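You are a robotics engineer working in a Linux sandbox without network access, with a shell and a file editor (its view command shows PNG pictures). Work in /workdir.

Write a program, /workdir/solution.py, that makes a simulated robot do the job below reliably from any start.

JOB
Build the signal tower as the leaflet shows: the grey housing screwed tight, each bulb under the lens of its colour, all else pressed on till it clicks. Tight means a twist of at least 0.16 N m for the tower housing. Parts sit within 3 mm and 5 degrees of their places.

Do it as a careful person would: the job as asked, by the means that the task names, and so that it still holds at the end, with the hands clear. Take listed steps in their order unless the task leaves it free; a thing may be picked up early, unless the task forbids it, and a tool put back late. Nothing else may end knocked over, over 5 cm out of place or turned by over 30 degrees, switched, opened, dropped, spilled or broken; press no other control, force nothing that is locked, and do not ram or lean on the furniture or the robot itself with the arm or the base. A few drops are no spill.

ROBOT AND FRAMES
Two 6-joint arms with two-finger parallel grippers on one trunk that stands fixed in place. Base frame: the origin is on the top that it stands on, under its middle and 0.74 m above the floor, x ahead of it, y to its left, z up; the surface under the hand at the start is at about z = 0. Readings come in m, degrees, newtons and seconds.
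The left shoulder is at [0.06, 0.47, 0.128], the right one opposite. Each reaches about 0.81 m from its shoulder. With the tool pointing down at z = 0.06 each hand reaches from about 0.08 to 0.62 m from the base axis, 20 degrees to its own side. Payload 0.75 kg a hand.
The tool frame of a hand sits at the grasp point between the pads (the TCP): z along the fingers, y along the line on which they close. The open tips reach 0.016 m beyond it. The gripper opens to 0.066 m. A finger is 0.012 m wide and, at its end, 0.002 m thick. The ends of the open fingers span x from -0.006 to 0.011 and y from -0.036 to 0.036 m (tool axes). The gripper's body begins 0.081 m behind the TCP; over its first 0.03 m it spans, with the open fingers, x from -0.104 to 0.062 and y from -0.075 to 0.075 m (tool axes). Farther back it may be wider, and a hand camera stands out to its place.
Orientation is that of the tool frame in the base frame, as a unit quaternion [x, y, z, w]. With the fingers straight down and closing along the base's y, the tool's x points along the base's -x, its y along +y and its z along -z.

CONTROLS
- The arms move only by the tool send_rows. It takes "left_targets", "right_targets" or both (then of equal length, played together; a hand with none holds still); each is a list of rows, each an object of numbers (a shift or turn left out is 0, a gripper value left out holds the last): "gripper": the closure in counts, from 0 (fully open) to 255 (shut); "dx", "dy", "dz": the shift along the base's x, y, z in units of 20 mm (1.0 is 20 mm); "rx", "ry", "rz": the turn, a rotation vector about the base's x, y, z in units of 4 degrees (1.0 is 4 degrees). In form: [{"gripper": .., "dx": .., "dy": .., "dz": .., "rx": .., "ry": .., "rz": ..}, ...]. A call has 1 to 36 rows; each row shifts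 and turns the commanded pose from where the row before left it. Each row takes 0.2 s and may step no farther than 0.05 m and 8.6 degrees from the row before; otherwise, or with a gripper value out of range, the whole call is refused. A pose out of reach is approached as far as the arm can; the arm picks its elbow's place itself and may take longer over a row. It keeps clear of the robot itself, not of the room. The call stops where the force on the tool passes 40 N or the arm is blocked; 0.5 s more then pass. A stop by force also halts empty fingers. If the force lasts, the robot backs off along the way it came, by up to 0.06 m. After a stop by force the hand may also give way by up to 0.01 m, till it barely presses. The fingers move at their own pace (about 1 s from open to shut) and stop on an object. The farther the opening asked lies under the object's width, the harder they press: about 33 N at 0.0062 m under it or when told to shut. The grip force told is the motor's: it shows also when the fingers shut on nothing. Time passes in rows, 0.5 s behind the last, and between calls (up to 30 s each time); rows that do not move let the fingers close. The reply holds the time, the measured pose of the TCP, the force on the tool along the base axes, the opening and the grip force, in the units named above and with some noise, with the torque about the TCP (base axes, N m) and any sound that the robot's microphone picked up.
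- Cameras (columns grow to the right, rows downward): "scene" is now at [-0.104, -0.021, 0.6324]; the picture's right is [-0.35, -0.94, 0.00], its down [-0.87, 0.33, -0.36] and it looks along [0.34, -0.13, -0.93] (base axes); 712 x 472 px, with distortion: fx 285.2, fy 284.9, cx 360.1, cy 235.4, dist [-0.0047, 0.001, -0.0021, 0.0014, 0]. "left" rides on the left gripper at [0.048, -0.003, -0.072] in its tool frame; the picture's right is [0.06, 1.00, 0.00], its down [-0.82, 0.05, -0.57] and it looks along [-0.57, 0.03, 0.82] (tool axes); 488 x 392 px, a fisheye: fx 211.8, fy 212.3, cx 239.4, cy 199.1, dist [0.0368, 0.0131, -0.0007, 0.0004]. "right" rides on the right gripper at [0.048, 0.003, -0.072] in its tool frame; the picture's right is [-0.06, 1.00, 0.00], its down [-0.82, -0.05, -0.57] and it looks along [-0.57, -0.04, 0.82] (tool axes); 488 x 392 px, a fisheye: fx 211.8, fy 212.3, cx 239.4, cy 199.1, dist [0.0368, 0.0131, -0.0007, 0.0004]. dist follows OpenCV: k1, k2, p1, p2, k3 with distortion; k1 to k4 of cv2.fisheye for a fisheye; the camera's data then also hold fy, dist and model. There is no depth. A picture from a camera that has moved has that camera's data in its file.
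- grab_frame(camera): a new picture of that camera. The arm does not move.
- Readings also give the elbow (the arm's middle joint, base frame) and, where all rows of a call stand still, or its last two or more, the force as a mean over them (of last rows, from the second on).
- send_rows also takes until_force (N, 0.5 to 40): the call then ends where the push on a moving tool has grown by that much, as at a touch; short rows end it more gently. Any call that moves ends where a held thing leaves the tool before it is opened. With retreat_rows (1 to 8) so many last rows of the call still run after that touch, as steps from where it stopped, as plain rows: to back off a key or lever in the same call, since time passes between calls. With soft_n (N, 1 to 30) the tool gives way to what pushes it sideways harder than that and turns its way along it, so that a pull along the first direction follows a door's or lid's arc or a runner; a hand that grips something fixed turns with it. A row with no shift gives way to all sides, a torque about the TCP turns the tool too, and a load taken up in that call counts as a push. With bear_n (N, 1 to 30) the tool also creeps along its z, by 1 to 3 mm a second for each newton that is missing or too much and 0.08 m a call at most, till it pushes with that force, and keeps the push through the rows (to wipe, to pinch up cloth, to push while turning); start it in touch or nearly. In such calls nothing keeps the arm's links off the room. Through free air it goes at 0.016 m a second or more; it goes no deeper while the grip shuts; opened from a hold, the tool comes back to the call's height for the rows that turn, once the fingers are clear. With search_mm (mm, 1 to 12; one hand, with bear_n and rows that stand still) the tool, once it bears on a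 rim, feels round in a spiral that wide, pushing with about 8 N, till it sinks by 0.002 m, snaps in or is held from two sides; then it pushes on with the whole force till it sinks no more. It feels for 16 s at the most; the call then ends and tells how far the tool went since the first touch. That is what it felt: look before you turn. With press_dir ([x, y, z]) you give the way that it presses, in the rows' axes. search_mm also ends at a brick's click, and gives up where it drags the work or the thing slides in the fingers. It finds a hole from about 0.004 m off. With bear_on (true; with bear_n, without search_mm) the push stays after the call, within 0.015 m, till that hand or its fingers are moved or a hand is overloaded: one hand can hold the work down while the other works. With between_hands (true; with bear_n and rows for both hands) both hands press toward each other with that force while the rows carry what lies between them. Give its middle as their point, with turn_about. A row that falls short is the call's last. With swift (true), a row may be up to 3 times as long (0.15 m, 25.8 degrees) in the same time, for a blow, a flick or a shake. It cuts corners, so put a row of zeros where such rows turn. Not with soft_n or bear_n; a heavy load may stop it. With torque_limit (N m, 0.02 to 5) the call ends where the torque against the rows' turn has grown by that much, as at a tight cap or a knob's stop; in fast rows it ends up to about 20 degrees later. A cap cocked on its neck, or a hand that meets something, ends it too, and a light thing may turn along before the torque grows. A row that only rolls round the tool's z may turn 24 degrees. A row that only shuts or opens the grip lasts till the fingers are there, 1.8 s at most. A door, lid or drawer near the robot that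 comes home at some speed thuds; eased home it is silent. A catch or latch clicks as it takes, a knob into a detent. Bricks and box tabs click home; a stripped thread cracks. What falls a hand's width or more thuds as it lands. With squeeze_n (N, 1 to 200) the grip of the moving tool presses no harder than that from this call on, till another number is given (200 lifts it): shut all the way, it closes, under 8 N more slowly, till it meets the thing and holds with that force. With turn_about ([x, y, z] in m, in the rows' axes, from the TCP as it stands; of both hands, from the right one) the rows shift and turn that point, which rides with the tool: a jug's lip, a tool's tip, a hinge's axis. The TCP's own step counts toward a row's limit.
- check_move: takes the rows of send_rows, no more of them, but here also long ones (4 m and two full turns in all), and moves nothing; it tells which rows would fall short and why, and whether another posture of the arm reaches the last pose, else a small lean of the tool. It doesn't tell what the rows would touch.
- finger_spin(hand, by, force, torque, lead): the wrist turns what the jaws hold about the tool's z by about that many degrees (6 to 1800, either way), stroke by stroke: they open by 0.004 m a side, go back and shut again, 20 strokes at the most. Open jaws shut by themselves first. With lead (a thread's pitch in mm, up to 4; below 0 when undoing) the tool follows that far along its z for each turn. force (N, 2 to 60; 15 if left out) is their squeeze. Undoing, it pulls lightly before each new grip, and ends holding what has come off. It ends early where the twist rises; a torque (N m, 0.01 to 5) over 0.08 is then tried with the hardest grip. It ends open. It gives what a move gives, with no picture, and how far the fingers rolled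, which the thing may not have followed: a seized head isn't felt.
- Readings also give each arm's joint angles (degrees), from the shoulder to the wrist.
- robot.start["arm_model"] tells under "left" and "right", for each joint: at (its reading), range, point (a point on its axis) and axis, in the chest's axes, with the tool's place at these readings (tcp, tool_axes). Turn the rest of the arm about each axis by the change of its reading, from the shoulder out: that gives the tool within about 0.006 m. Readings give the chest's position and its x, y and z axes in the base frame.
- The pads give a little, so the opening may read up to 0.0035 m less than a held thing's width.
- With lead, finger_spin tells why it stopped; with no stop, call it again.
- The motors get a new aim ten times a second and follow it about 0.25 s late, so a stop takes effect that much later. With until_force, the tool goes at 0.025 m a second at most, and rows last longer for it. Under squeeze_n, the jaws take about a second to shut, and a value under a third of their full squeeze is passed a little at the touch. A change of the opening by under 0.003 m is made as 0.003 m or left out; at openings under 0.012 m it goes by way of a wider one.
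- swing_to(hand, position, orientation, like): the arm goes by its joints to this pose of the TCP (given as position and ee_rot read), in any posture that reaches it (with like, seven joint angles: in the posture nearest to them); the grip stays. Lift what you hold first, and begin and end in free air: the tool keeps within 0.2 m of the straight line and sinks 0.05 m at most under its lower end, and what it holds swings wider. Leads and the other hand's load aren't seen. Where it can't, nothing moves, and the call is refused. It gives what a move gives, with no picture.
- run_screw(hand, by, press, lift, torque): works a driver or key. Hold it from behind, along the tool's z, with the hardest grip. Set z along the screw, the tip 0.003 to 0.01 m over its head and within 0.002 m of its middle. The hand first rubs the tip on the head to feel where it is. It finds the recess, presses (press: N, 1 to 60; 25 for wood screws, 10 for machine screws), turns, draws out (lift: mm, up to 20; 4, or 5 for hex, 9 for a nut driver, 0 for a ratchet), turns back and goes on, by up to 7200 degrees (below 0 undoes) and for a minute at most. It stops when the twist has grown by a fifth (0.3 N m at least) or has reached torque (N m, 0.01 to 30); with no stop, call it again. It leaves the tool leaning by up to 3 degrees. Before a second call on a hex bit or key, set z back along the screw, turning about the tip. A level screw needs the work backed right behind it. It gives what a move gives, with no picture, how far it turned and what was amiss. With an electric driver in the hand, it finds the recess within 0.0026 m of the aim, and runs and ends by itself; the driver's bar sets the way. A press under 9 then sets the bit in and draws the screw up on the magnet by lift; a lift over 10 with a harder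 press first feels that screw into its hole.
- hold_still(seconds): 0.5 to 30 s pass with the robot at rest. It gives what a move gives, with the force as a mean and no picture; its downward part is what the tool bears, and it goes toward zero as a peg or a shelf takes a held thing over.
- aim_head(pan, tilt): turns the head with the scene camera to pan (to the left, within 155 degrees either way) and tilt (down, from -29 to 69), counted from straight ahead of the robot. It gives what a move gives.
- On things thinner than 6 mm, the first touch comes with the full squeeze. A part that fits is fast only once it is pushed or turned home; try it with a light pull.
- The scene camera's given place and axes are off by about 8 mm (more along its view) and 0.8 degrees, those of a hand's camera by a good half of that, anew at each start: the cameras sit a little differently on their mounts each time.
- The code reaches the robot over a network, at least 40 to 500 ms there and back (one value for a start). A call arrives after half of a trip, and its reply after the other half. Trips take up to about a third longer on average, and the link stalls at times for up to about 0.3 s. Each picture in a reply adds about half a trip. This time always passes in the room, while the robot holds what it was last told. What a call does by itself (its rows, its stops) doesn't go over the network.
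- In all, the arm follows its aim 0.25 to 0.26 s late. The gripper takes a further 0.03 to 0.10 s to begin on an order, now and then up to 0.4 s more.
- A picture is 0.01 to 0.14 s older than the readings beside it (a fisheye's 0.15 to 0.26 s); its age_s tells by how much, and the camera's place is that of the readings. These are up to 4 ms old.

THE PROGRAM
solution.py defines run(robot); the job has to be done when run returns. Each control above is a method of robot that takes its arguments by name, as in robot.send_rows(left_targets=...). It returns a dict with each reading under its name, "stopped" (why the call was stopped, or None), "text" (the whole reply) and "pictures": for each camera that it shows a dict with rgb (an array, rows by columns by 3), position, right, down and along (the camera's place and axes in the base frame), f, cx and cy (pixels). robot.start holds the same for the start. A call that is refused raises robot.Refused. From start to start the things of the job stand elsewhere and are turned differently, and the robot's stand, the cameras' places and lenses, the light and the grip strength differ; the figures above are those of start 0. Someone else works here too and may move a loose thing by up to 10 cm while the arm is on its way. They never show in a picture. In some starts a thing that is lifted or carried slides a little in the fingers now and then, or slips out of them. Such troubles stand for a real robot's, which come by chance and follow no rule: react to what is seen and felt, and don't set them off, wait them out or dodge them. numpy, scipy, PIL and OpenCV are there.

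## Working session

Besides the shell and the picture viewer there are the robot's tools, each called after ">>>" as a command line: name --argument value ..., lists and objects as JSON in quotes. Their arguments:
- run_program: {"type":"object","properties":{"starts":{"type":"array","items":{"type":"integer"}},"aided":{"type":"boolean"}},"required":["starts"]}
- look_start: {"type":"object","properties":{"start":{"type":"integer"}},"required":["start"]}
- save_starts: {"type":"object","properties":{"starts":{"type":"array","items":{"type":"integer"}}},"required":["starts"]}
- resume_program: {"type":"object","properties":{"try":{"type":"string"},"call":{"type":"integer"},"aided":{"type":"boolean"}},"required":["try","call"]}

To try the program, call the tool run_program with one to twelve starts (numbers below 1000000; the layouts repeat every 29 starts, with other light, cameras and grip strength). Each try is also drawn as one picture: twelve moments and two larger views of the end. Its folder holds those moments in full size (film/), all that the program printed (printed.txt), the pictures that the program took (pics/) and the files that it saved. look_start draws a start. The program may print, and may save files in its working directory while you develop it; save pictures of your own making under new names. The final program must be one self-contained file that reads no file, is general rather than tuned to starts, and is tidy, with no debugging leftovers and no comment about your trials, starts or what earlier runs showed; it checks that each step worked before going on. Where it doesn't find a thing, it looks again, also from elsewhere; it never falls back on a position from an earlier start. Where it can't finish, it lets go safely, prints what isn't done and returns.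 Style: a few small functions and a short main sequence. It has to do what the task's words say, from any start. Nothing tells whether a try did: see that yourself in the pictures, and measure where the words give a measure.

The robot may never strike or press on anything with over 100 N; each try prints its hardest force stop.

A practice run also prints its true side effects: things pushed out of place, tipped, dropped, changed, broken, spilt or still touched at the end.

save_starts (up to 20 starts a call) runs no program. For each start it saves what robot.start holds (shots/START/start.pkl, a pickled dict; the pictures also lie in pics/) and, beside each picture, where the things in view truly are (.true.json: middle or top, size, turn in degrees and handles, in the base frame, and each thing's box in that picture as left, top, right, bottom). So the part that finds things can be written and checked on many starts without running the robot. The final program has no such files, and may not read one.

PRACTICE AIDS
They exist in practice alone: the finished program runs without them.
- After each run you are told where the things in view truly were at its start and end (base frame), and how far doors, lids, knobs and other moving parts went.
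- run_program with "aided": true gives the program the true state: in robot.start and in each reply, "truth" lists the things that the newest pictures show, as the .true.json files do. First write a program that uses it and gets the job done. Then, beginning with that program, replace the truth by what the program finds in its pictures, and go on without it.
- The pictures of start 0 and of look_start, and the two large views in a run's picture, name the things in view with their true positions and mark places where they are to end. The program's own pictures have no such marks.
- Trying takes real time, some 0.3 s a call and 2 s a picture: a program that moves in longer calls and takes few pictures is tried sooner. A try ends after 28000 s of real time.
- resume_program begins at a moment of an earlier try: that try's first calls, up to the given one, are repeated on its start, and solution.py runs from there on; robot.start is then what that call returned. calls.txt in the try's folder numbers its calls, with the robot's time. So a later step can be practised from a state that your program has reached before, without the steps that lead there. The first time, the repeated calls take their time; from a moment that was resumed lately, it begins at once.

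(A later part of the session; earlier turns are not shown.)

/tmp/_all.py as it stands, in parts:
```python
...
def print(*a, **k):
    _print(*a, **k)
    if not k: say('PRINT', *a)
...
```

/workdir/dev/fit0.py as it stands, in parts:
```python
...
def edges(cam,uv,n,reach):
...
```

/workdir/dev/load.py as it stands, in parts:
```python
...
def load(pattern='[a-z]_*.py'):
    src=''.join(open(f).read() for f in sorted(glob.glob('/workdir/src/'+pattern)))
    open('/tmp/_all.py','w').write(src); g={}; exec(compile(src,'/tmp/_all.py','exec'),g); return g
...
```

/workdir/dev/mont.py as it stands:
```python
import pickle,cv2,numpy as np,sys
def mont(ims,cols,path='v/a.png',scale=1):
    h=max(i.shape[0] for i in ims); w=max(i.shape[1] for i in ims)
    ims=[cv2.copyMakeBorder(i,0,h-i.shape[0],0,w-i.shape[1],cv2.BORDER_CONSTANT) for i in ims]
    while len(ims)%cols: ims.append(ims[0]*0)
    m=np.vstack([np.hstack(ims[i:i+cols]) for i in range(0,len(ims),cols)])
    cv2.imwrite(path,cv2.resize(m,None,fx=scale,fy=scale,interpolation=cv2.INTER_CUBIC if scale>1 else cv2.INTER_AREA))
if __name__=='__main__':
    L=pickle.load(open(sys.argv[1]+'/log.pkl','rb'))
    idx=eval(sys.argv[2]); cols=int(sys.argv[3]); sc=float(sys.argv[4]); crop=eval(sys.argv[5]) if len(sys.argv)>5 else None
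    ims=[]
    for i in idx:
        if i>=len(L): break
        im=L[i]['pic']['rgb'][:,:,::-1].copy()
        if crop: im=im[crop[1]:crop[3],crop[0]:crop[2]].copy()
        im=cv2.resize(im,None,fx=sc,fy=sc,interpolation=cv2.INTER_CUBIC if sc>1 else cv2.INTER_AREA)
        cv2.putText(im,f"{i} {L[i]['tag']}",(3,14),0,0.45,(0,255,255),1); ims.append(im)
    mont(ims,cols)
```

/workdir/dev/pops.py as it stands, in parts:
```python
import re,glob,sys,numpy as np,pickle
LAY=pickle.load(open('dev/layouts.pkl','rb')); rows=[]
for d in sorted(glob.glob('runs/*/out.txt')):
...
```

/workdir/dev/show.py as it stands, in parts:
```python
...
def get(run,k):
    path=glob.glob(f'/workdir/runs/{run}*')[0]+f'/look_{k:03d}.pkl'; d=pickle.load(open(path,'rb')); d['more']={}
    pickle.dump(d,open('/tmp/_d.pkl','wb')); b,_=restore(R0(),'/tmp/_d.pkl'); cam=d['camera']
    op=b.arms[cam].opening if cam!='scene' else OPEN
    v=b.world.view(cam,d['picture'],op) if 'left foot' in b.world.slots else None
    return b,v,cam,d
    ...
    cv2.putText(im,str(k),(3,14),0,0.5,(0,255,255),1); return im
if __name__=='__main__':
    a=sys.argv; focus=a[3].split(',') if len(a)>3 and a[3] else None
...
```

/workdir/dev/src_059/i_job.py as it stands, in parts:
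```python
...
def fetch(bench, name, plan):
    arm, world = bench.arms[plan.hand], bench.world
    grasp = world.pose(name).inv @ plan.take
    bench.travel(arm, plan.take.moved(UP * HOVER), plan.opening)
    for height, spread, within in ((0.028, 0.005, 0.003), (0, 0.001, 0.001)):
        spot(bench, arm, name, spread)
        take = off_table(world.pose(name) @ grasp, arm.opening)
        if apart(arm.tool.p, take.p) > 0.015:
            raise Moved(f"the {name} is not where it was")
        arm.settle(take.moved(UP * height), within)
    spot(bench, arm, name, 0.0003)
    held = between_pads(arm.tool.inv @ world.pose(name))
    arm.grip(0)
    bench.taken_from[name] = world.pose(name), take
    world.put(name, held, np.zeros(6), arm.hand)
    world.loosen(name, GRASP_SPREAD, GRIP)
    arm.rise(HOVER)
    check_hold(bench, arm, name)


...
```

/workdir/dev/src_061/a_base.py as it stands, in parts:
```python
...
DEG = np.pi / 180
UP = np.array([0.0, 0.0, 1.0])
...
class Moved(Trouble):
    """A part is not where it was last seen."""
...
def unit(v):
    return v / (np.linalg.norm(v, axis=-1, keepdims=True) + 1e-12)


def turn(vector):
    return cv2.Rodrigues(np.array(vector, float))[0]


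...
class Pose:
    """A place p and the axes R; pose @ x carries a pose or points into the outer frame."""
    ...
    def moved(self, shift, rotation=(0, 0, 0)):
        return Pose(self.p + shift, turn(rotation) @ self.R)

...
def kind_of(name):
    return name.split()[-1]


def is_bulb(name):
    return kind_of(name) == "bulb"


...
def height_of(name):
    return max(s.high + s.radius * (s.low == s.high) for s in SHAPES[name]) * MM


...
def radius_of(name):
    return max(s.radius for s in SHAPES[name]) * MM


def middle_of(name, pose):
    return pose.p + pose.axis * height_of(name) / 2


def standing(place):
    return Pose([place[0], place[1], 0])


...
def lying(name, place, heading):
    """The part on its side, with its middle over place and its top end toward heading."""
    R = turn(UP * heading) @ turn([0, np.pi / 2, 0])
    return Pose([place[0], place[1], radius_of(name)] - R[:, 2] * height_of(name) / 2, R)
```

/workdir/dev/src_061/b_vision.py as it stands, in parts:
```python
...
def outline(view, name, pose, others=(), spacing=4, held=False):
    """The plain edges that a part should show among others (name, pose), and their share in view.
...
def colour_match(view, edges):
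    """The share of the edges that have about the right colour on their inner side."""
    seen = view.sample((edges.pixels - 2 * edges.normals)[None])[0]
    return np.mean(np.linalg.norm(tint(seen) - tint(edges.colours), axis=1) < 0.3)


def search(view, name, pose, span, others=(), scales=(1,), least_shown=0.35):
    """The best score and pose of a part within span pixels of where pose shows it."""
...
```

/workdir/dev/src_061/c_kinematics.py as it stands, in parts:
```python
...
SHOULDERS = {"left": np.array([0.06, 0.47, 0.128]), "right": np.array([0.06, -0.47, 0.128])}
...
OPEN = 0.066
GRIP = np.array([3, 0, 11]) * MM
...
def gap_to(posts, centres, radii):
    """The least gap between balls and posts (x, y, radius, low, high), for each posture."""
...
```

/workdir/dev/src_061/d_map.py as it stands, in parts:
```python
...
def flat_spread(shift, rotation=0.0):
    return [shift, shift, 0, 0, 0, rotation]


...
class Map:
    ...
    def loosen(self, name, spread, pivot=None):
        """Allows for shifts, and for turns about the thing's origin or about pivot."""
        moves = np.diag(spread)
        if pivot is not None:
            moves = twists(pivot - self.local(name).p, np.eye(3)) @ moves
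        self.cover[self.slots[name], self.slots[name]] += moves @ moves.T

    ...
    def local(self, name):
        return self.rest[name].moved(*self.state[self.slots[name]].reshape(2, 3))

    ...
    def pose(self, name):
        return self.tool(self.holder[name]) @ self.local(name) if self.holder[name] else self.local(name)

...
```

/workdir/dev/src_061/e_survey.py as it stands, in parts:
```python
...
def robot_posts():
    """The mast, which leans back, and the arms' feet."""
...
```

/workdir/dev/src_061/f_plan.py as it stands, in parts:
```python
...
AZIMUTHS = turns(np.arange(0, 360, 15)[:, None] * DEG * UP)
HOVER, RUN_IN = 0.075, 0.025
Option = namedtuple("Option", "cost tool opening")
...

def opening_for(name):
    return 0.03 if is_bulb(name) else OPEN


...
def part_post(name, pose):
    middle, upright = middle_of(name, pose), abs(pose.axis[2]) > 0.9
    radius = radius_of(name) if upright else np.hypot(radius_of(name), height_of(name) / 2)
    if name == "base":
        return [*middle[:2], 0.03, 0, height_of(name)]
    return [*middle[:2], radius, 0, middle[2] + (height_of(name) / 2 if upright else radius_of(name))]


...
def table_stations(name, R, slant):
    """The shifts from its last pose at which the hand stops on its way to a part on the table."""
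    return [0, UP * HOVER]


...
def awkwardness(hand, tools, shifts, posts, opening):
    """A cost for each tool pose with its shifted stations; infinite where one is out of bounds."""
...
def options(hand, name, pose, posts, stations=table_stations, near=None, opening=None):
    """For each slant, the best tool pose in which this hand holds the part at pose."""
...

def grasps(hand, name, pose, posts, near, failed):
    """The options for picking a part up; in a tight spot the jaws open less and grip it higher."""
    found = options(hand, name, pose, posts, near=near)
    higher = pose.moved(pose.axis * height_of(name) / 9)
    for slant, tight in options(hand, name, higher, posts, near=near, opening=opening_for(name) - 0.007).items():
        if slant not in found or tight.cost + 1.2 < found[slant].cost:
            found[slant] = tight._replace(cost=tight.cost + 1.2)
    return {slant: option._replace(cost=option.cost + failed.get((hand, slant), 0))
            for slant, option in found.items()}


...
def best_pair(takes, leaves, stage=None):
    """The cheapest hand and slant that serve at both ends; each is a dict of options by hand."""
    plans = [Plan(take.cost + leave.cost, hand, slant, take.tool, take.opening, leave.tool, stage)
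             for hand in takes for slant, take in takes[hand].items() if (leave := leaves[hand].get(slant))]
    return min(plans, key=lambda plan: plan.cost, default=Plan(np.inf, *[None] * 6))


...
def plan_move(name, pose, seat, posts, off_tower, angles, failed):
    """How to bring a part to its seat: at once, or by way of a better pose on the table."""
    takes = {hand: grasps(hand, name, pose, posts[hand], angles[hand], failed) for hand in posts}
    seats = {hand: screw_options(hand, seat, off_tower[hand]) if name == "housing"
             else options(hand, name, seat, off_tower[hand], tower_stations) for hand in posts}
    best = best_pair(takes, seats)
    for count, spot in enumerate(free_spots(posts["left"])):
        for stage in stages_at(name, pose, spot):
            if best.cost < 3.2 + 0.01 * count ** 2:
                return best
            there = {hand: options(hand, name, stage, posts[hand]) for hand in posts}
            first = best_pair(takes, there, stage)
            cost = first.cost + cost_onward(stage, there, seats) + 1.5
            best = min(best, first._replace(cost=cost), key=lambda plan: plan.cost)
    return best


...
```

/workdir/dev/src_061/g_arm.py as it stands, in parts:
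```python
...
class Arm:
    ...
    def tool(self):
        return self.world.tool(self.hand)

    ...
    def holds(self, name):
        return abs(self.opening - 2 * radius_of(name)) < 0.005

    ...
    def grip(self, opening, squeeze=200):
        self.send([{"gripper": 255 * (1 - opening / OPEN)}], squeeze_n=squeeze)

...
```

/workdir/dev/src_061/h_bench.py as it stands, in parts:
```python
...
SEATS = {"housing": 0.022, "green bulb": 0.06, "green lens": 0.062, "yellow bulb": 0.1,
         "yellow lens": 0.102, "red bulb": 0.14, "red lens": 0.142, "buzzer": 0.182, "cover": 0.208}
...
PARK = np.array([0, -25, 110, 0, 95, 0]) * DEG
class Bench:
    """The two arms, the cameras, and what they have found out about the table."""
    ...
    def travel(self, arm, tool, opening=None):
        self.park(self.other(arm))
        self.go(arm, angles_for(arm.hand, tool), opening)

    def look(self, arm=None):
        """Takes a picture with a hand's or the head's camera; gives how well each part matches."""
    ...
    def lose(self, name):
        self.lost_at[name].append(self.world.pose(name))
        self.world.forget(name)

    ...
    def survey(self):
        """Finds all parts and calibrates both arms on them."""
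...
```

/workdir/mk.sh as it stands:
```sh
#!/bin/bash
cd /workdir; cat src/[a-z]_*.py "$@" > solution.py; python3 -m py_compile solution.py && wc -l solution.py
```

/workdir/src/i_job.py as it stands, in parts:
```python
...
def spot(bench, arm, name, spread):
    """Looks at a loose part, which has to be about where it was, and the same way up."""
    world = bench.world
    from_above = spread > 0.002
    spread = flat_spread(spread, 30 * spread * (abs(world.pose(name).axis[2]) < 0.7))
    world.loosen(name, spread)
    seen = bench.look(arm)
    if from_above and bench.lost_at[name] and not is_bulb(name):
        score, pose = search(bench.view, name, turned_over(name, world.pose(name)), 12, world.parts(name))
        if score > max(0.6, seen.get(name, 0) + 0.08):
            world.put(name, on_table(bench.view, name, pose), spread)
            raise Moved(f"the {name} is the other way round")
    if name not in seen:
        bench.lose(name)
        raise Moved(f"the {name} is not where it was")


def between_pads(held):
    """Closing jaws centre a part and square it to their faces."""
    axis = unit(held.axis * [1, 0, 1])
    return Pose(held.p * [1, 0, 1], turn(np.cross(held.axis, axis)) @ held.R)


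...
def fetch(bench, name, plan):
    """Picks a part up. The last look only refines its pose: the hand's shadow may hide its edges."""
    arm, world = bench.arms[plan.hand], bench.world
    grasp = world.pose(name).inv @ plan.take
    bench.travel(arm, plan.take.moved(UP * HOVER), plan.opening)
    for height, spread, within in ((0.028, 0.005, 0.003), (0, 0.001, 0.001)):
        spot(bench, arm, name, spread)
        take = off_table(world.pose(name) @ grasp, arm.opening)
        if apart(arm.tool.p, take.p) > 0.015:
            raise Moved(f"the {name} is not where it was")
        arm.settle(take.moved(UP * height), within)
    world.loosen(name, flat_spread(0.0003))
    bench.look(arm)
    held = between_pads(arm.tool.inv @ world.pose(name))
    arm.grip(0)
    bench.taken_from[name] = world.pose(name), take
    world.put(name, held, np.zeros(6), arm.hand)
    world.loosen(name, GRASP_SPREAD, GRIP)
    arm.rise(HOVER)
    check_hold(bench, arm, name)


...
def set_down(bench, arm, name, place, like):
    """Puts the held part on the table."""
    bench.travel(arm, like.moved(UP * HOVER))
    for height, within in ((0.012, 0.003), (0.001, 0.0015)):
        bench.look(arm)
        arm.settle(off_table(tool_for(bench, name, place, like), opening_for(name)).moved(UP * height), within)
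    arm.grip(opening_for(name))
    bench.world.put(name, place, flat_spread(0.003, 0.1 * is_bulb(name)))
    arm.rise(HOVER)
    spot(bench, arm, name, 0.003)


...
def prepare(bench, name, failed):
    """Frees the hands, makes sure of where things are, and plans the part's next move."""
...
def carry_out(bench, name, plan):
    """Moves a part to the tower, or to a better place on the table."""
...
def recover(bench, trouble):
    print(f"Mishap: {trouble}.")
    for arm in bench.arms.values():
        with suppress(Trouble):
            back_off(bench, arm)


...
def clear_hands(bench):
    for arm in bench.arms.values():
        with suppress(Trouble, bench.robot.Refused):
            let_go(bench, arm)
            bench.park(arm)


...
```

```bash
cd /workdir && cat > dev/t_moved.py <<'EOF'
# a loose part is put at a random place 5-10 cm off (or rolled against something): is there a grasp?
import sys; sys.path.insert(0,'dev'); from load import *
import numpy as np,time,os
g=load('[a-i]_*.py'); globals().update(g)
LAY=pickle.load(open('dev/layouts.pkl','rb'))
rng=np.random.default_rng(int(sys.argv[1])); N=int(sys.argv[2]); touch=len(sys.argv)>3
def balls(n,p):
    r=radius_of(n); h=height_of(n)
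    return (p@np.array([[0,0,r*.6],[0,0,h/2],[0,0,h-r]]) if is_bulb(n) else (p@np.array([[0,0,0.01]]))),(np.array([.005,r,r]) if is_bulb(n) else np.array([r]))
def cases():
  while True:
    s=rng.integers(29); P,fixed=LAY[s]; P={n:Pose(*v) for n,v in P.items()}
    names=[n for n in SEATS if n in P]; n=rng.choice(names); tower=['base']
    for m in SEATS:
        if m==n: break
        P[m]=Pose([*P['base'].p[:2],SEATS[m]]); tower.append(m)
    a=rng.uniform(0,2*np.pi); d=rng.uniform(.05,.1); c=middle_of(n,P[n])+d*np.array([np.cos(a),np.sin(a),0])
    P[n]=lying(n,c,rng.uniform(0,2*np.pi)) if is_bulb(n) else standing(c)
    tags=['fixed']*len(fixed)+[a for a in P if a!=n]
    posts=np.array(fixed+[part_post(a,p) for a,p in P.items() if a!=n])
    real=posts.copy(); real[tags.index('base'),2]=.04
    C,R=balls(n,P[n]); gaps=np.array([gap_to(q[None],C[None],R)[0] for q in real])
    if gaps.min()<0.001 or touch and gaps.min()>.008 or c[0]>0.5 or abs(c[1])>.55: continue
    k=gaps.argmin(); tag=tags[k]
    if tag=='fixed': tag='robot' if k<len(robot_posts()) else 'block' if posts[k,2]<.012 else 'leaflet'
    if tag in tower: tag='tower'
    yield s,n,P,fixed,tower,posts,tag,gaps.min()
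if __name__=='__main__':
    from collections import Counter
    tot,bad=Counter(),Counter(); keep=[]
    for (s,n,P,fixed,tower,posts,tag,gap),_ in zip(cases(),range(N)):
        takes={h:grasps(h,n,P[n],posts,PARK,{}) for h in SHOULDERS}
        best=min([o.cost for h in takes for o in takes[h].values()],default=np.inf)
        key=('bulb' if is_bulb(n) else 'other'); tot[key]+=1
        if best>7:
            bad[key,kind_of(tag),'none' if best==np.inf else 'tight']+=1; keep.append((s,n,{a:(p.p,p.R) for a,p in P.items()},fixed,tower,tag,gap,best))
    print(tot); [print(k,v) for k,v in sorted(bad.items())]
    pickle.dump(keep,open(f'dev/stuck_{sys.argv[1]}.pkl','wb'))
EOF
(time python3 dev/t_moved.py 1 2000) 2>&1 | tail -30
```

```text
Counter({'other': 1369, 'bulb': 631})
('bulb', 'block', 'none') 3
('bulb', 'block', 'tight') 2
('bulb', 'bulb', 'none') 1
('bulb', 'bulb', 'tight') 4
('bulb', 'buzzer', 'tight') 2
('bulb', 'leaflet', 'tight') 2
('bulb', 'lens', 'none') 2
('bulb', 'lens', 'tight') 1
('bulb', 'robot', 'none') 1
('bulb', 'robot', 'tight') 2
('bulb', 'tower', 'none') 2

real	0m43.898s
user	0m39.162s
sys	0m4.738s
```

```bash
cd /workdir && cat > dev/t_third.py <<'EOF'
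import sys; sys.argv=['x']; sys.path.insert(0,'/workdir/dev')
from show import *
import re
for f in sorted(glob.glob('runs/0[56]*/out.txt')):
    L=open(f).read().splitlines()
    for i,l in enumerate(L):
        if l.startswith('PRINT Mishap') and 'not where' in l:
            j=i
            while j>0 and not L[j].startswith('PLAN'): j-=1
            looks=[x for x in L[j:i] if 'LOOK' in x]
            name=re.search('the (.*) is not',l)[1]; k=int(re.search(r'#(\d+)',looks[-1])[1])
            try: b,v,cam,d=get(f.split('/')[1],k)
            except Exception as e: print('skip',e); continue
            w=b.world
            print(f.split('/')[1],name,len(looks),'score %.2f'%search(v,name,w.pose(name),3)[0],'colour %.2f'%colour_match(v,outline(v,name,w.pose(name))[0]))
EOF
python3 dev/t_third.py
```

```text
058_start2088 green bulb 2 score 0.00 colour 0.53
058_start2089 green bulb 3 score 0.40 colour 1.00
058_start2094 green bulb 2 score 0.01 colour 0.48
058_start2094 green lens 1 score 0.47 colour 0.56
058_start2095 green bulb 3 score 0.65 colour 0.63
060_start2089 green bulb 3 score 0.41 colour 0.98
060_start2090 green lens 1 score 0.00 colour 0.40
060_start2092 housing 2 score 0.00 colour 0.89
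060_start2099 green bulb 3 score 0.51 colour 0.93
060_start2099 green bulb 3 score 0.52 colour 0.90
060_start2099 yellow bulb 3 score 0.51 colour 0.73
060_start2099 yellow bulb 3 score 0.36 colour 0.92
060_start2099 yellow bulb 3 score 0.50 colour 0.72
060_start2135 red bulb 3 score 0.50 colour 0.69
060_start2135 red bulb 2 score 0.00 colour 0.53
060_start2136 housing 2 score 0.02 colour 0.88
```

```bash
cd /workdir && python3 - <<'EOF'
def sub(p,old,new):
    s=open(p).read(); assert s.count(old)==1,(p,old,s.count(old)); open(p,'w').write(s.replace(old,new))
p='src/i_job.py'
sub(p,'''    """Picks a part up. The last look only refines its pose: the hand's shadow may hide its edges."""
''','')
sub(p,'''    world.loosen(name, flat_spread(0.0003))
    bench.look(arm)
''','''    spot(bench, arm, name, 0.0003)
''')
sub(p,'''    """Looks at a loose part, which has to be about where it was, and the same way up."""
''','''    """Looks at a loose part, which has to be about where it was, and the same way up.

    From close by, in the hand's shadow, faint edges will do."""
''')
sub(p,'''    if name not in seen:
        bench.lose(name)
        raise Moved(''','''    if name not in seen and (from_above or search(bench.view, name, world.pose(name), 3)[0] < 0.2):
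        bench.lose(name)
        raise Moved(''')
sub(p,'''def between_pads(held):
    """Closing jaws centre a part and square it to their faces."""
    axis = unit(held.axis * [1, 0, 1])
    return Pose(held.p * [1, 0, 1], turn(np.cross(held.axis, axis)) @ held.R)
''','''def between_pads(name, held):
    """Closing jaws centre a part and square it to their faces."""
    axis = unit(held.axis * ([0, 1, 0] if is_end_on(held) else [1, 0, 1]))
    middle = middle_of(name, held) * [1, 0, 1]
    return Pose(middle - axis * height_of(name) / 2, turn(np.cross(held.axis, axis)) @ held.R)
''')
sub(p,"between_pads(arm.tool.inv","between_pads(name, arm.tool.inv")
sub(p,'''    bench.travel(arm, like.moved(UP * HOVER))
''','''    opening = opening_for(name, is_end_on(bench.world.local(name)))
    bench.travel(arm, like.moved(UP * HOVER))
''')
sub(p,'''like), opening_for(name)).moved(UP * height), within)
    arm.grip(opening_for(name))
''','''like), opening).moved(UP * height), within)
    arm.grip(opening)
''')
sub('src/g_arm.py',"abs(self.opening - 2 * radius_of(name)) < 0.005","abs(self.opening - width_of(name, is_end_on(self.world.local(name)))) < 0.005")
p='src/f_plan.py'
sub(p,'''def opening_for(name):
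    return 0.03 if is_bulb(name) else OPEN
''','''def is_end_on(held):
    """Whether a part in the tool frame has its two ends toward the pads."""
    return abs(held.axis[1]) > 0.7


def width_of(name, end_on):
    return height_of(name) if end_on else 2 * radius_of(name)


def opening_for(name, end_on=False):
    return width_of(name, end_on) + 0.014 if is_bulb(name) else OPEN
''')
sub(p,'''def grasps(hand, name''','''def end_options(hand, name, pose, posts):
    """A bulb that lies close along something can still be held by its ends, either way round."""
    found, opening = {}, opening_for(name, True)
    for side in (-1, 1) if is_bulb(name) else ():
        R = pose.R @ AZIMUTHS @ turn([side * np.pi / 2, 0, 0])
        tools = Pose(middle_of(name, pose) - R @ GRIP, R)
        cost = awkwardness(hand, tools, table_stations(name, R, 0), posts, opening)[0] + 2 * (1.5 + R[:, 2, 2])
        k = cost.argmin()
        if np.isfinite(cost[k]):
            found["ends", side] = Option(cost[k], Pose(tools.p[k], R[k]), opening)
    return found


def grasps(hand, name''')
sub(p,"    found = options(hand, name, pose, posts, near=near)\n","    found = options(hand, name, pose, posts, near=near) | end_options(hand, name, pose, posts)\n")
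sub(p,'''            first = best_pair(takes, there, stage)
''','''            leaves = {hand: there[hand] | end_options(hand, name, stage, posts[hand]) for hand in posts}
            first = best_pair(takes, leaves, stage)
''')
EOF
python3 --version; (time python3 dev/t_moved.py 1 2000) 2>&1 | tail -30
```

```text
Python 3.13.15
Counter({'other': 1369, 'bulb': 631})
('bulb', 'block', 'tight') 1
('bulb', 'leaflet', 'tight') 1
('bulb', 'robot', 'none') 1
('bulb', 'tower', 'none') 2

real	0m45.212s
user	0m40.228s
sys	0m4.752s
```

```bash
cd /workdir && (python3 dev/t_moved.py 2 3000 touch > /tmp/m2.txt &  python3 dev/t_moved.py 3 6000 > /tmp/m3.txt; wait); cat /tmp/m2.txt /tmp/m3.txt; cat > dev/t_stuck.py <<'EOF'
import sys; sys.path.insert(0,'dev'); from load import *
import numpy as np,cv2
from mont import mont
g=load('[a-i]_*.py'); globals().update(g)
K=[k for f in sys.argv[1].split(',') for k in pickle.load(open(f'dev/stuck_{f}.pkl','rb')) if k[-1]>float(sys.argv[2])]
ims=[]
for s,n,P,fixed,tower,tag,gap,best in K[:24]:
    P={a:Pose(*v) for a,v in P.items()}; c=middle_of(n,P[n]); im=np.full((240,240,3),255,np.uint8)
    px=lambda p:(int(120-(p[1]-c[1])*700),int(120-(p[0]-c[0])*700))
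    for q in fixed: cv2.circle(im,px(q),int(q[2]*700),(90,90,90) if q[3]<.01 else (200,200,200),1)
    for a,p in P.items():
        if is_bulb(a) and a not in tower: cv2.line(im,px(p@[0,0,.006]),px(p@[0,0,.027]),(0,0,255) if a==n else (255,0,0),10)
        else: cv2.circle(im,px(p.p),int(radius_of(a)*700),(0,0,255) if a==n else (0,150,0) if a in tower else (255,0,0),2)
    cv2.putText(im,f'L{s} {n} {c[0]:.2f},{c[1]:.2f} {best:.0f}',(2,12),0,0.42,(0,0,0),1); cv2.rectangle(im,(0,0),(239,239),(0,0,0)); ims.append(im)
print(len(K)); mont(ims,6)
EOF
python3 dev/t_stuck.py 1,3,2 99
```

```text
Counter({'other': 1690, 'bulb': 1310})
('bulb', 'block', 'none') 3
('bulb', 'block', 'tight') 21
('bulb', 'bulb', 'none') 2
('bulb', 'bulb', 'tight') 3
('bulb', 'buzzer', 'none') 1
('bulb', 'buzzer', 'tight') 4
('bulb', 'cover', 'tight') 4
('bulb', 'leaflet', 'none') 4
('bulb', 'leaflet', 'tight') 8
('bulb', 'lens', 'tight') 4
('bulb', 'robot', 'none') 11
('bulb', 'robot', 'tight') 9
('bulb', 'tower', 'none') 4
Counter({'other': 4069, 'bulb': 1931})
('bulb', 'block', 'tight') 4
('bulb', 'leaflet', 'none') 1
('bulb', 'leaflet', 'tight') 4
('bulb', 'lens', 'tight') 2
('bulb', 'robot', 'none') 1
('bulb', 'robot', 'tight') 3
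('bulb', 'tower', 'none') 1
('bulb', 'tower', 'tight') 1
31
```

View /workdir/v/a.png

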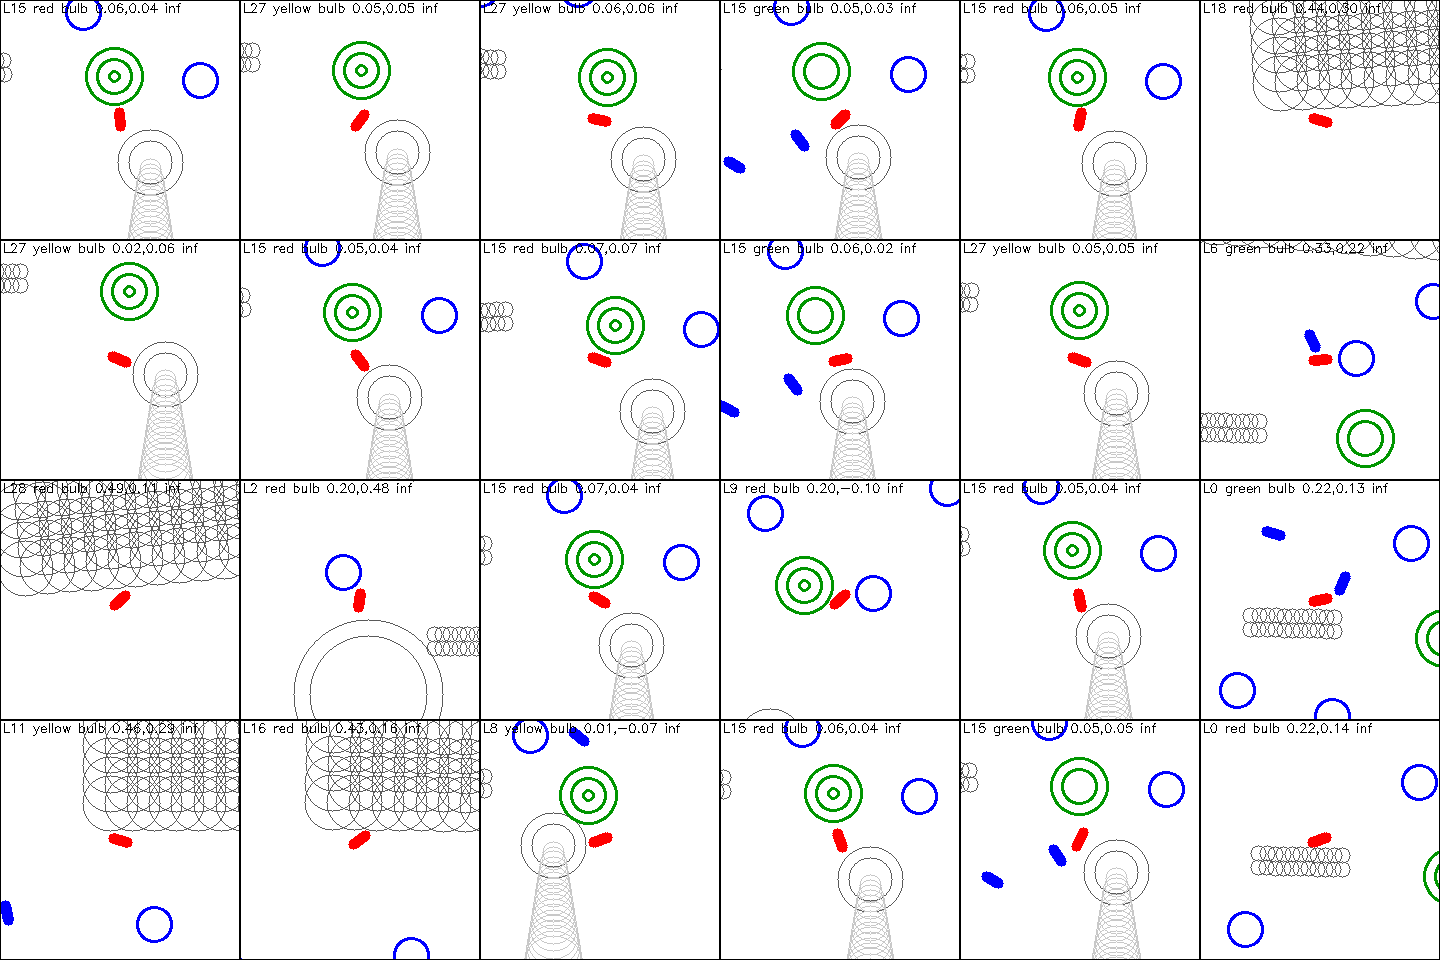

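```bash
cd /workdir && cat > dev/t_ends.py <<'EOF'

_grasps = grasps
def grasps(*a):
    return {k: o for k, o in _grasps(*a).items() if isinstance(k, tuple)}
def _run(robot):
    bench = Bench(robot); bench.survey()
    for name in ['green bulb', 'yellow bulb', 'red bulb'] * 2:
        try:
            plan = prepare(bench, name, Counter())
            carry_out(bench, name, plan)
            t = bench.robot.truth.get(name)
            print('ok', name, plan.hand, plan.slant, 'lean %.0f' % (np.arccos(-plan.take.R[2, 2]) / DEG), 'off', (middle_of(name, bench.world.pose(name)) - middle_of(name, plan.stage)) * 1e3)
        except Trouble as trouble:
            recover(bench, trouble)
    clear_hands(bench)
EOF
./mk.sh dev/tail.py dev/t_ends.py
```

```text
2125 solution.py
```

>>> run_program --starts '[2146,2147,2149,2152,2154,2158]' --aided true

```text
start 2146: the program ran to its end; ended at 219 s after 129 calls; force stops 0; side effects: none; picture: runs/062_start2146/film.png
truly, at the start (base frame, m): tower housing middle [0.303, -0.266, 0.023], turned -167.0 degrees; green bulb middle [0.267, 0.174, 0.008], turned 125.0 degrees; green lens middle [0.222, -0.426, 0.023], turned -154.0 degrees; yellow bulb middle [0.318, 0.194, 0.008], turned -87.0 degrees; yellow lens middle [0.057, 0.109, 0.023], turned 149.0 degrees; red bulb middle [0.247, 0.095, 0.008], turned 133.0 degrees; red lens middle [0.061, -0.114, 0.023], turned -180.0 degrees; tower buzzer middle [0.093, 0.245, 0.016], turned 70.0 degrees; tower cover middle [0.303, -0.003, 0.009], turned 44.0 degrees; signal tower leaflet middle [0.491, -0.172, 0.133], turned -98.0 degrees; bulb block middle [0.19, 0.165, 0.008], turned -90.0 degrees
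truly, at the end (base frame, m): tower housing middle [0.303, -0.266, 0.023], turned -167.0 degrees; green bulb middle [0.383, 0.122, 0.008], turned 150.0 degrees; green lens middle [0.222, -0.426, 0.023], turned -154.0 degrees; yellow bulb middle [0.281, 0.319, 0.008], turned -60.0 degrees; yellow lens middle [0.057, 0.109, 0.023], turned 149.0 degrees; red bulb middle [0.339, 0.186, 0.008], turned 134.0 degrees; red lens middle [0.061, -0.114, 0.023], turned -180.0 degrees; tower buzzer middle [0.093, 0.245, 0.016], turned 70.0 degrees; tower cover middle [0.303, -0.003, 0.009], turned 44.0 degrees; signal tower leaflet middle [0.491, -0.172, 0.133], turned -98.0 degrees; bulb block middle [0.19, 0.165, 0.008], turned -90.0 degrees
ok green bulb left ('ends', -1) lean 0 off [1.  0.6 0. ]
ok yellow bulb left ('ends', 1) lean 0 off [ 2.2 -3.9  0. ]
ok red bulb left ('ends', -1) lean 15 off [0.5 0.3 0. ]
ok green bulb left ('ends', -1) lean 15 off [0.1 0.5 0. ]
ok yellow bulb left ('ends', 1) lean 0 off [-0.1 -1.8  0. ]
Mishap: the red bulb is not where it was.

start 2147: the program ran to its end; ended at 255 s after 148 calls; force stops 0; side effects: none; picture: runs/062_start2147/film.png
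truly, at the start (base frame, m): tower housing middle [0.307, -0.358, 0.023], turned 57.0 degrees; green bulb middle [0.379, 0.028, 0.008], turned -168.0 degrees; green lens middle [0.347, -0.272, 0.023], turned -76.0 degrees; yellow bulb middle [0.403, 0.08, 0.008], turned 3.0 degrees; yellow lens middle [0.156, 0.113, 0.023], turned 47.0 degrees; red bulb middle [0.367, -0.038, 0.008], turned -122.0 degrees; red lens middle [0.402, -0.134, 0.023], turned 13.0 degrees; tower buzzer middle [0.189, 0.35, 0.016], turned 162.0 degrees; tower cover middle [0.295, -0.125, 0.009], turned -71.0 degrees; bulb block middle [0.29, 0.215, 0.008], turned -90.0 degrees; signal tower leaflet middle [0.605, 0.022, 0.133], turned -80.0 degrees
truly, at the end (base frame, m): tower housing middle [0.307, -0.358, 0.023], turned 57.0 degrees; green bulb middle [0.235, 0.085, 0.008], turned 120.0 degrees; green lens middle [0.347, -0.272, 0.023], turned -76.0 degrees; yellow bulb middle [0.372, 0.085, 0.008], turned 150.0 degrees; yellow lens middle [0.156, 0.113, 0.023], turned 47.0 degrees; red bulb middle [0.171, -0.205, 0.008], turned -120.0 degrees; red lens middle [0.402, -0.134, 0.023], turned 13.0 degrees; tower buzzer middle [0.189, 0.35, 0.016], turned 162.0 degrees; tower cover middle [0.295, -0.125, 0.009], turned -71.0 degrees; bulb block middle [0.29, 0.215, 0.008], turned -90.0 degrees
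ok green bulb left ('ends', 1) lean 0 off [-4.6  2.6  0. ]
ok yellow bulb left ('ends', -1) lean 0 off [-5.1  2.5  0. ]
ok red bulb right ('ends', 1) lean 0 off [2.8 2.8 0. ]
ok green bulb left ('ends', 1) lean 0 off [-1.5  2.4  0. ]
ok yellow bulb left ('ends', -1) lean 0 off [-3.1  1.5  0. ]
ok red bulb right ('ends', 1) lean 0 off [-4.7 -7.2  0. ]

start 2149: the program ran to its end; ended at 203 s after 128 calls; force stops 0; side effects: none; picture: runs/062_start2149/film.png
truly, at the start (base frame, m): tower housing middle [0.443, 0.108, 0.023], turned 104.0 degrees; green bulb middle [0.332, 0.041, 0.008], turned -110.0 degrees; green lens middle [0.355, -0.159, 0.023], turned -66.0 degrees; yellow bulb middle [0.406, 0.012, 0.008], turned -29.0 degrees; yellow lens middle [0.377, -0.06, 0.023], turned 67.0 degrees; red bulb middle [0.227, 0.358, 0.008], turned 130.0 degrees; red lens middle [0.24, -0.104, 0.023], turned -122.0 degrees; tower buzzer middle [0.412, 0.243, 0.016], turned -103.0 degrees; tower cover middle [0.097, -0.195, 0.009], turned -91.0 degrees; bulb block middle [0.29, 0.215, 0.008], turned -90.0 degrees; signal tower leaflet middle [0.641, -0.021, 0.133], turned -85.0 degrees
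truly, at the end (base frame, m): tower housing middle [0.443, 0.108, 0.023], turned 104.0 degrees; green bulb middle [0.146, 0.18, 0.008], turned -120.0 degrees; green lens middle [0.355, -0.159, 0.023], turned -66.0 degrees; yellow bulb middle [0.209, 0.097, 0.008], turned -30.0 degrees; yellow lens middle [0.377, -0.06, 0.023], turned 67.0 degrees; red bulb middle [0.347, 0.075, 0.008], turned -90.0 degrees; red lens middle [0.24, -0.104, 0.023], turned -122.0 degrees; tower buzzer middle [0.412, 0.243, 0.016], turned -103.0 degrees; tower cover middle [0.097, -0.195, 0.009], turned -91.0 degrees; bulb block middle [0.29, 0.215, 0.008], turned -90.0 degrees
ok green bulb left ('ends', -1) lean 0 off [-4.4 -0.5  0. ]
ok yellow bulb left ('ends', -1) lean 0 off [ 4.1 -1.8  0. ]
Mishap: the red bulb is not where it was.
ok green bulb left ('ends', 1) lean 30 off [0.3 0.8 0. ]
ok yellow bulb left ('ends', -1) lean 0 off [ 2.7 -1.6  0. ]
ok red bulb left ('ends', -1) lean 15 off [ 0.7 -2.8  0. ]

start 2152: the program ran to its end; ended at 236 s after 144 calls; force stops 0; side effects: none; picture: runs/062_start2152/film.png
truly, at the start (base frame, m): tower housing middle [0.286, -0.056, 0.023], turned -164.0 degrees; green bulb middle [0.294, 0.264, 0.008], turned 63.0 degrees; green lens middle [0.304, -0.202, 0.023], turned 140.0 degrees; yellow bulb middle [0.274, 0.011, 0.008], turned -72.0 degrees; yellow lens middle [0.122, 0.116, 0.023], turned 96.0 degrees; red bulb middle [0.361, 0.227, 0.008], turned -152.0 degrees; red lens middle [0.416, 0.053, 0.023], turned 21.0 degrees; tower buzzer middle [0.335, 0.164, 0.016], turned 25.0 degrees; tower cover middle [0.14, 0.004, 0.009], turned 5.0 degrees; signal tower leaflet middle [0.588, 0.202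, 0.133], turned -94.0 degrees; bulb block middle [0.24, 0.365, 0.008], turned -90.0 degrees
truly, at the end (base frame, m): tower housing middle [0.286, -0.056, 0.023], turned -164.0 degrees; green bulb middle [0.377, 0.3, 0.008], turned -29.0 degrees; green lens middle [0.304, -0.202, 0.023], turned 140.0 degrees; yellow bulb middle [0.295, 0.06, 0.008], turned -59.0 degrees; yellow lens middle [0.122, 0.116, 0.023], turned 96.0 degrees; red bulb middle [0.135, -0.183, 0.008], turned 60.0 degrees; red lens middle [0.416, 0.053, 0.023], turned 21.0 degrees; tower buzzer middle [0.335, 0.164, 0.016], turned 25.0 degrees; tower cover middle [0.14, 0.004, 0.009], turned 5.0 degrees; bulb block middle [0.24, 0.365, 0.008], turned -90.0 degrees; signal tower leaflet middle [0.588, 0.202, 0.133], turned -94.0 degrees
ok green bulb left ('ends', -1) lean 0 off [-0.5  0.2  0. ]
ok yellow bulb left ('ends', -1) lean 30 off [-0.4 -0.5  0. ]
ok red bulb left ('ends', -1) lean 15 off [ 0.4 -0.5  0. ]
ok green bulb left ('ends', -1) lean 15 off [ 2.6 -1.6  0. ]
ok yellow bulb left ('ends', -1) lean 0 off [-0.2 -1.2  0. ]
ok red bulb right ('ends', 1) lean 0 off [-2.2 -3.1  0. ]

start 2154: the program ran to its end; ended at 218 s after 118 calls; force stops 0; side effects: none; picture: runs/062_start2154/film.png
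truly, at the start (base frame, m): tower housing middle [0.145, -0.189, 0.023], turned 109.0 degrees; green bulb middle [0.089, 0.022, 0.008], turned -150.0 degrees; green lens middle [0.188, -0.108, 0.023], turned 11.0 degrees; yellow bulb middle [0.034, -0.109, 0.008], turned -146.0 degrees; yellow lens middle [0.047, 0.331, 0.023], turned 167.0 degrees; red bulb middle [0.156, -0.035, 0.008], turned -138.0 degrees; red lens middle [0.267, -0.175, 0.023], turned 173.0 degrees; tower buzzer middle [0.332, 0.23, 0.016], turned -92.0 degrees; tower cover middle [0.158, 0.033, 0.009], turned -35.0 degrees; signal tower leaflet middle [0.431, -0.061, 0.133], turned -91.0 degrees; bulb block middle [0.09, 0.165, 0.008], turned -90.0 degrees
truly, at the end (base frame, m): tower housing middle [0.145, -0.189, 0.023], turned 109.0 degrees; green bulb middle [0.089, 0.022, 0.008], turned -150.0 degrees; green lens middle [0.188, -0.108, 0.023], turned 11.0 degrees; yellow bulb middle [0.233, 0.144, 0.008], turned -29.0 degrees; yellow lens middle [0.047, 0.331, 0.023], turned 167.0 degrees; red bulb middle [0.19, 0.246, 0.008], turned 121.0 degrees; red lens middle [0.267, -0.175, 0.023], turned 173.0 degrees; tower buzzer middle [0.332, 0.23, 0.016], turned -92.0 degrees; tower cover middle [0.158, 0.033, 0.009], turned -35.0 degrees; bulb block middle [0.09, 0.165, 0.008], turned -90.0 degrees
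Mishap: the right arm does not reach so far.
ok yellow bulb right ('ends', 1) lean 15 off [-1.8 -1.1  0. ]
ok red bulb left ('ends', 1) lean 0 off [-0.2  0.8  0. ]
Mishap: the right arm does not reach so far.
ok yellow bulb left ('ends', -1) lean 0 off [-0.9  1.3  0. ]
ok red bulb left ('ends', 1) lean 0 off [-2.2  4.2  0. ]

start 2158: the program ran to its end; ended at 207 s after 106 calls; force stops 0; side effects: none; picture: runs/062_start2158/film.png
truly, at the start (base frame, m): tower housing middle [0.22, -0.079, 0.023], turned 10.0 degrees; green bulb middle [0.185, 0.128, 0.008], turned -93.0 degrees; green lens middle [0.36, -0.078, 0.023], turned 33.0 degrees; yellow bulb middle [0.139, 0.338, 0.008], turned 111.0 degrees; yellow lens middle [0.341, 0.29, 0.023], turned -159.0 degrees; red bulb middle [0.267, 0.264, 0.008], turned -145.0 degrees; red lens middle [0.263, 0.15, 0.023], turned -169.0 degrees; tower buzzer middle [0.031, 0.335, 0.016], turned 45.0 degrees; tower cover middle [0.298, -0.282, 0.009], turned -90.0 degrees; bulb block middle [0.19, 0.265, 0.008], turned -90.0 degrees; signal tower leaflet middle [0.532, 0.179, 0.133], turned -94.0 degrees
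truly, at the end (base frame, m): tower housing middle [0.22, -0.079, 0.023], turned 10.0 degrees; green bulb middle [0.317, 0.039, 0.008], turned 150.0 degrees; green lens middle [0.36, -0.078, 0.023], turned 33.0 degrees; yellow bulb middle [0.139, 0.338, 0.008], turned 111.0 degrees; yellow lens middle [0.341, 0.29, 0.023], turned -159.0 degrees; red bulb middle [0.114, 0.186, 0.008], turned -37.0 degrees; red lens middle [0.263, 0.15, 0.023], turned -169.0 degrees; tower buzzer middle [0.031, 0.335, 0.016], turned 45.0 degrees; tower cover middle [0.298, -0.282, 0.009], turned -90.0 degrees; bulb block middle [0.19, 0.265, 0.008], turned -90.0 degrees; signal tower leaflet middle [0.532, 0.179, 0.133], turned -94.0 degrees
ok green bulb left ('ends', 1) lean 15 off [0.7 0.6 0. ]
Mishap: the left arm does not reach so far.
ok red bulb left ('ends', 1) lean 15 off [ 2.1 -3.9  0. ]
ok green bulb left ('ends', 1) lean 0 off [-0.  -0.3  0. ]
Mishap: the left arm does not reach so far.
Mishap: the red bulb is not where it was.
```

```bash
cd /workdir && ./mk.sh && cp solution.py dev/final_063.py && ./mk.sh dev/tail.py
```

```text
1962 solution.py
2110 solution.py
```

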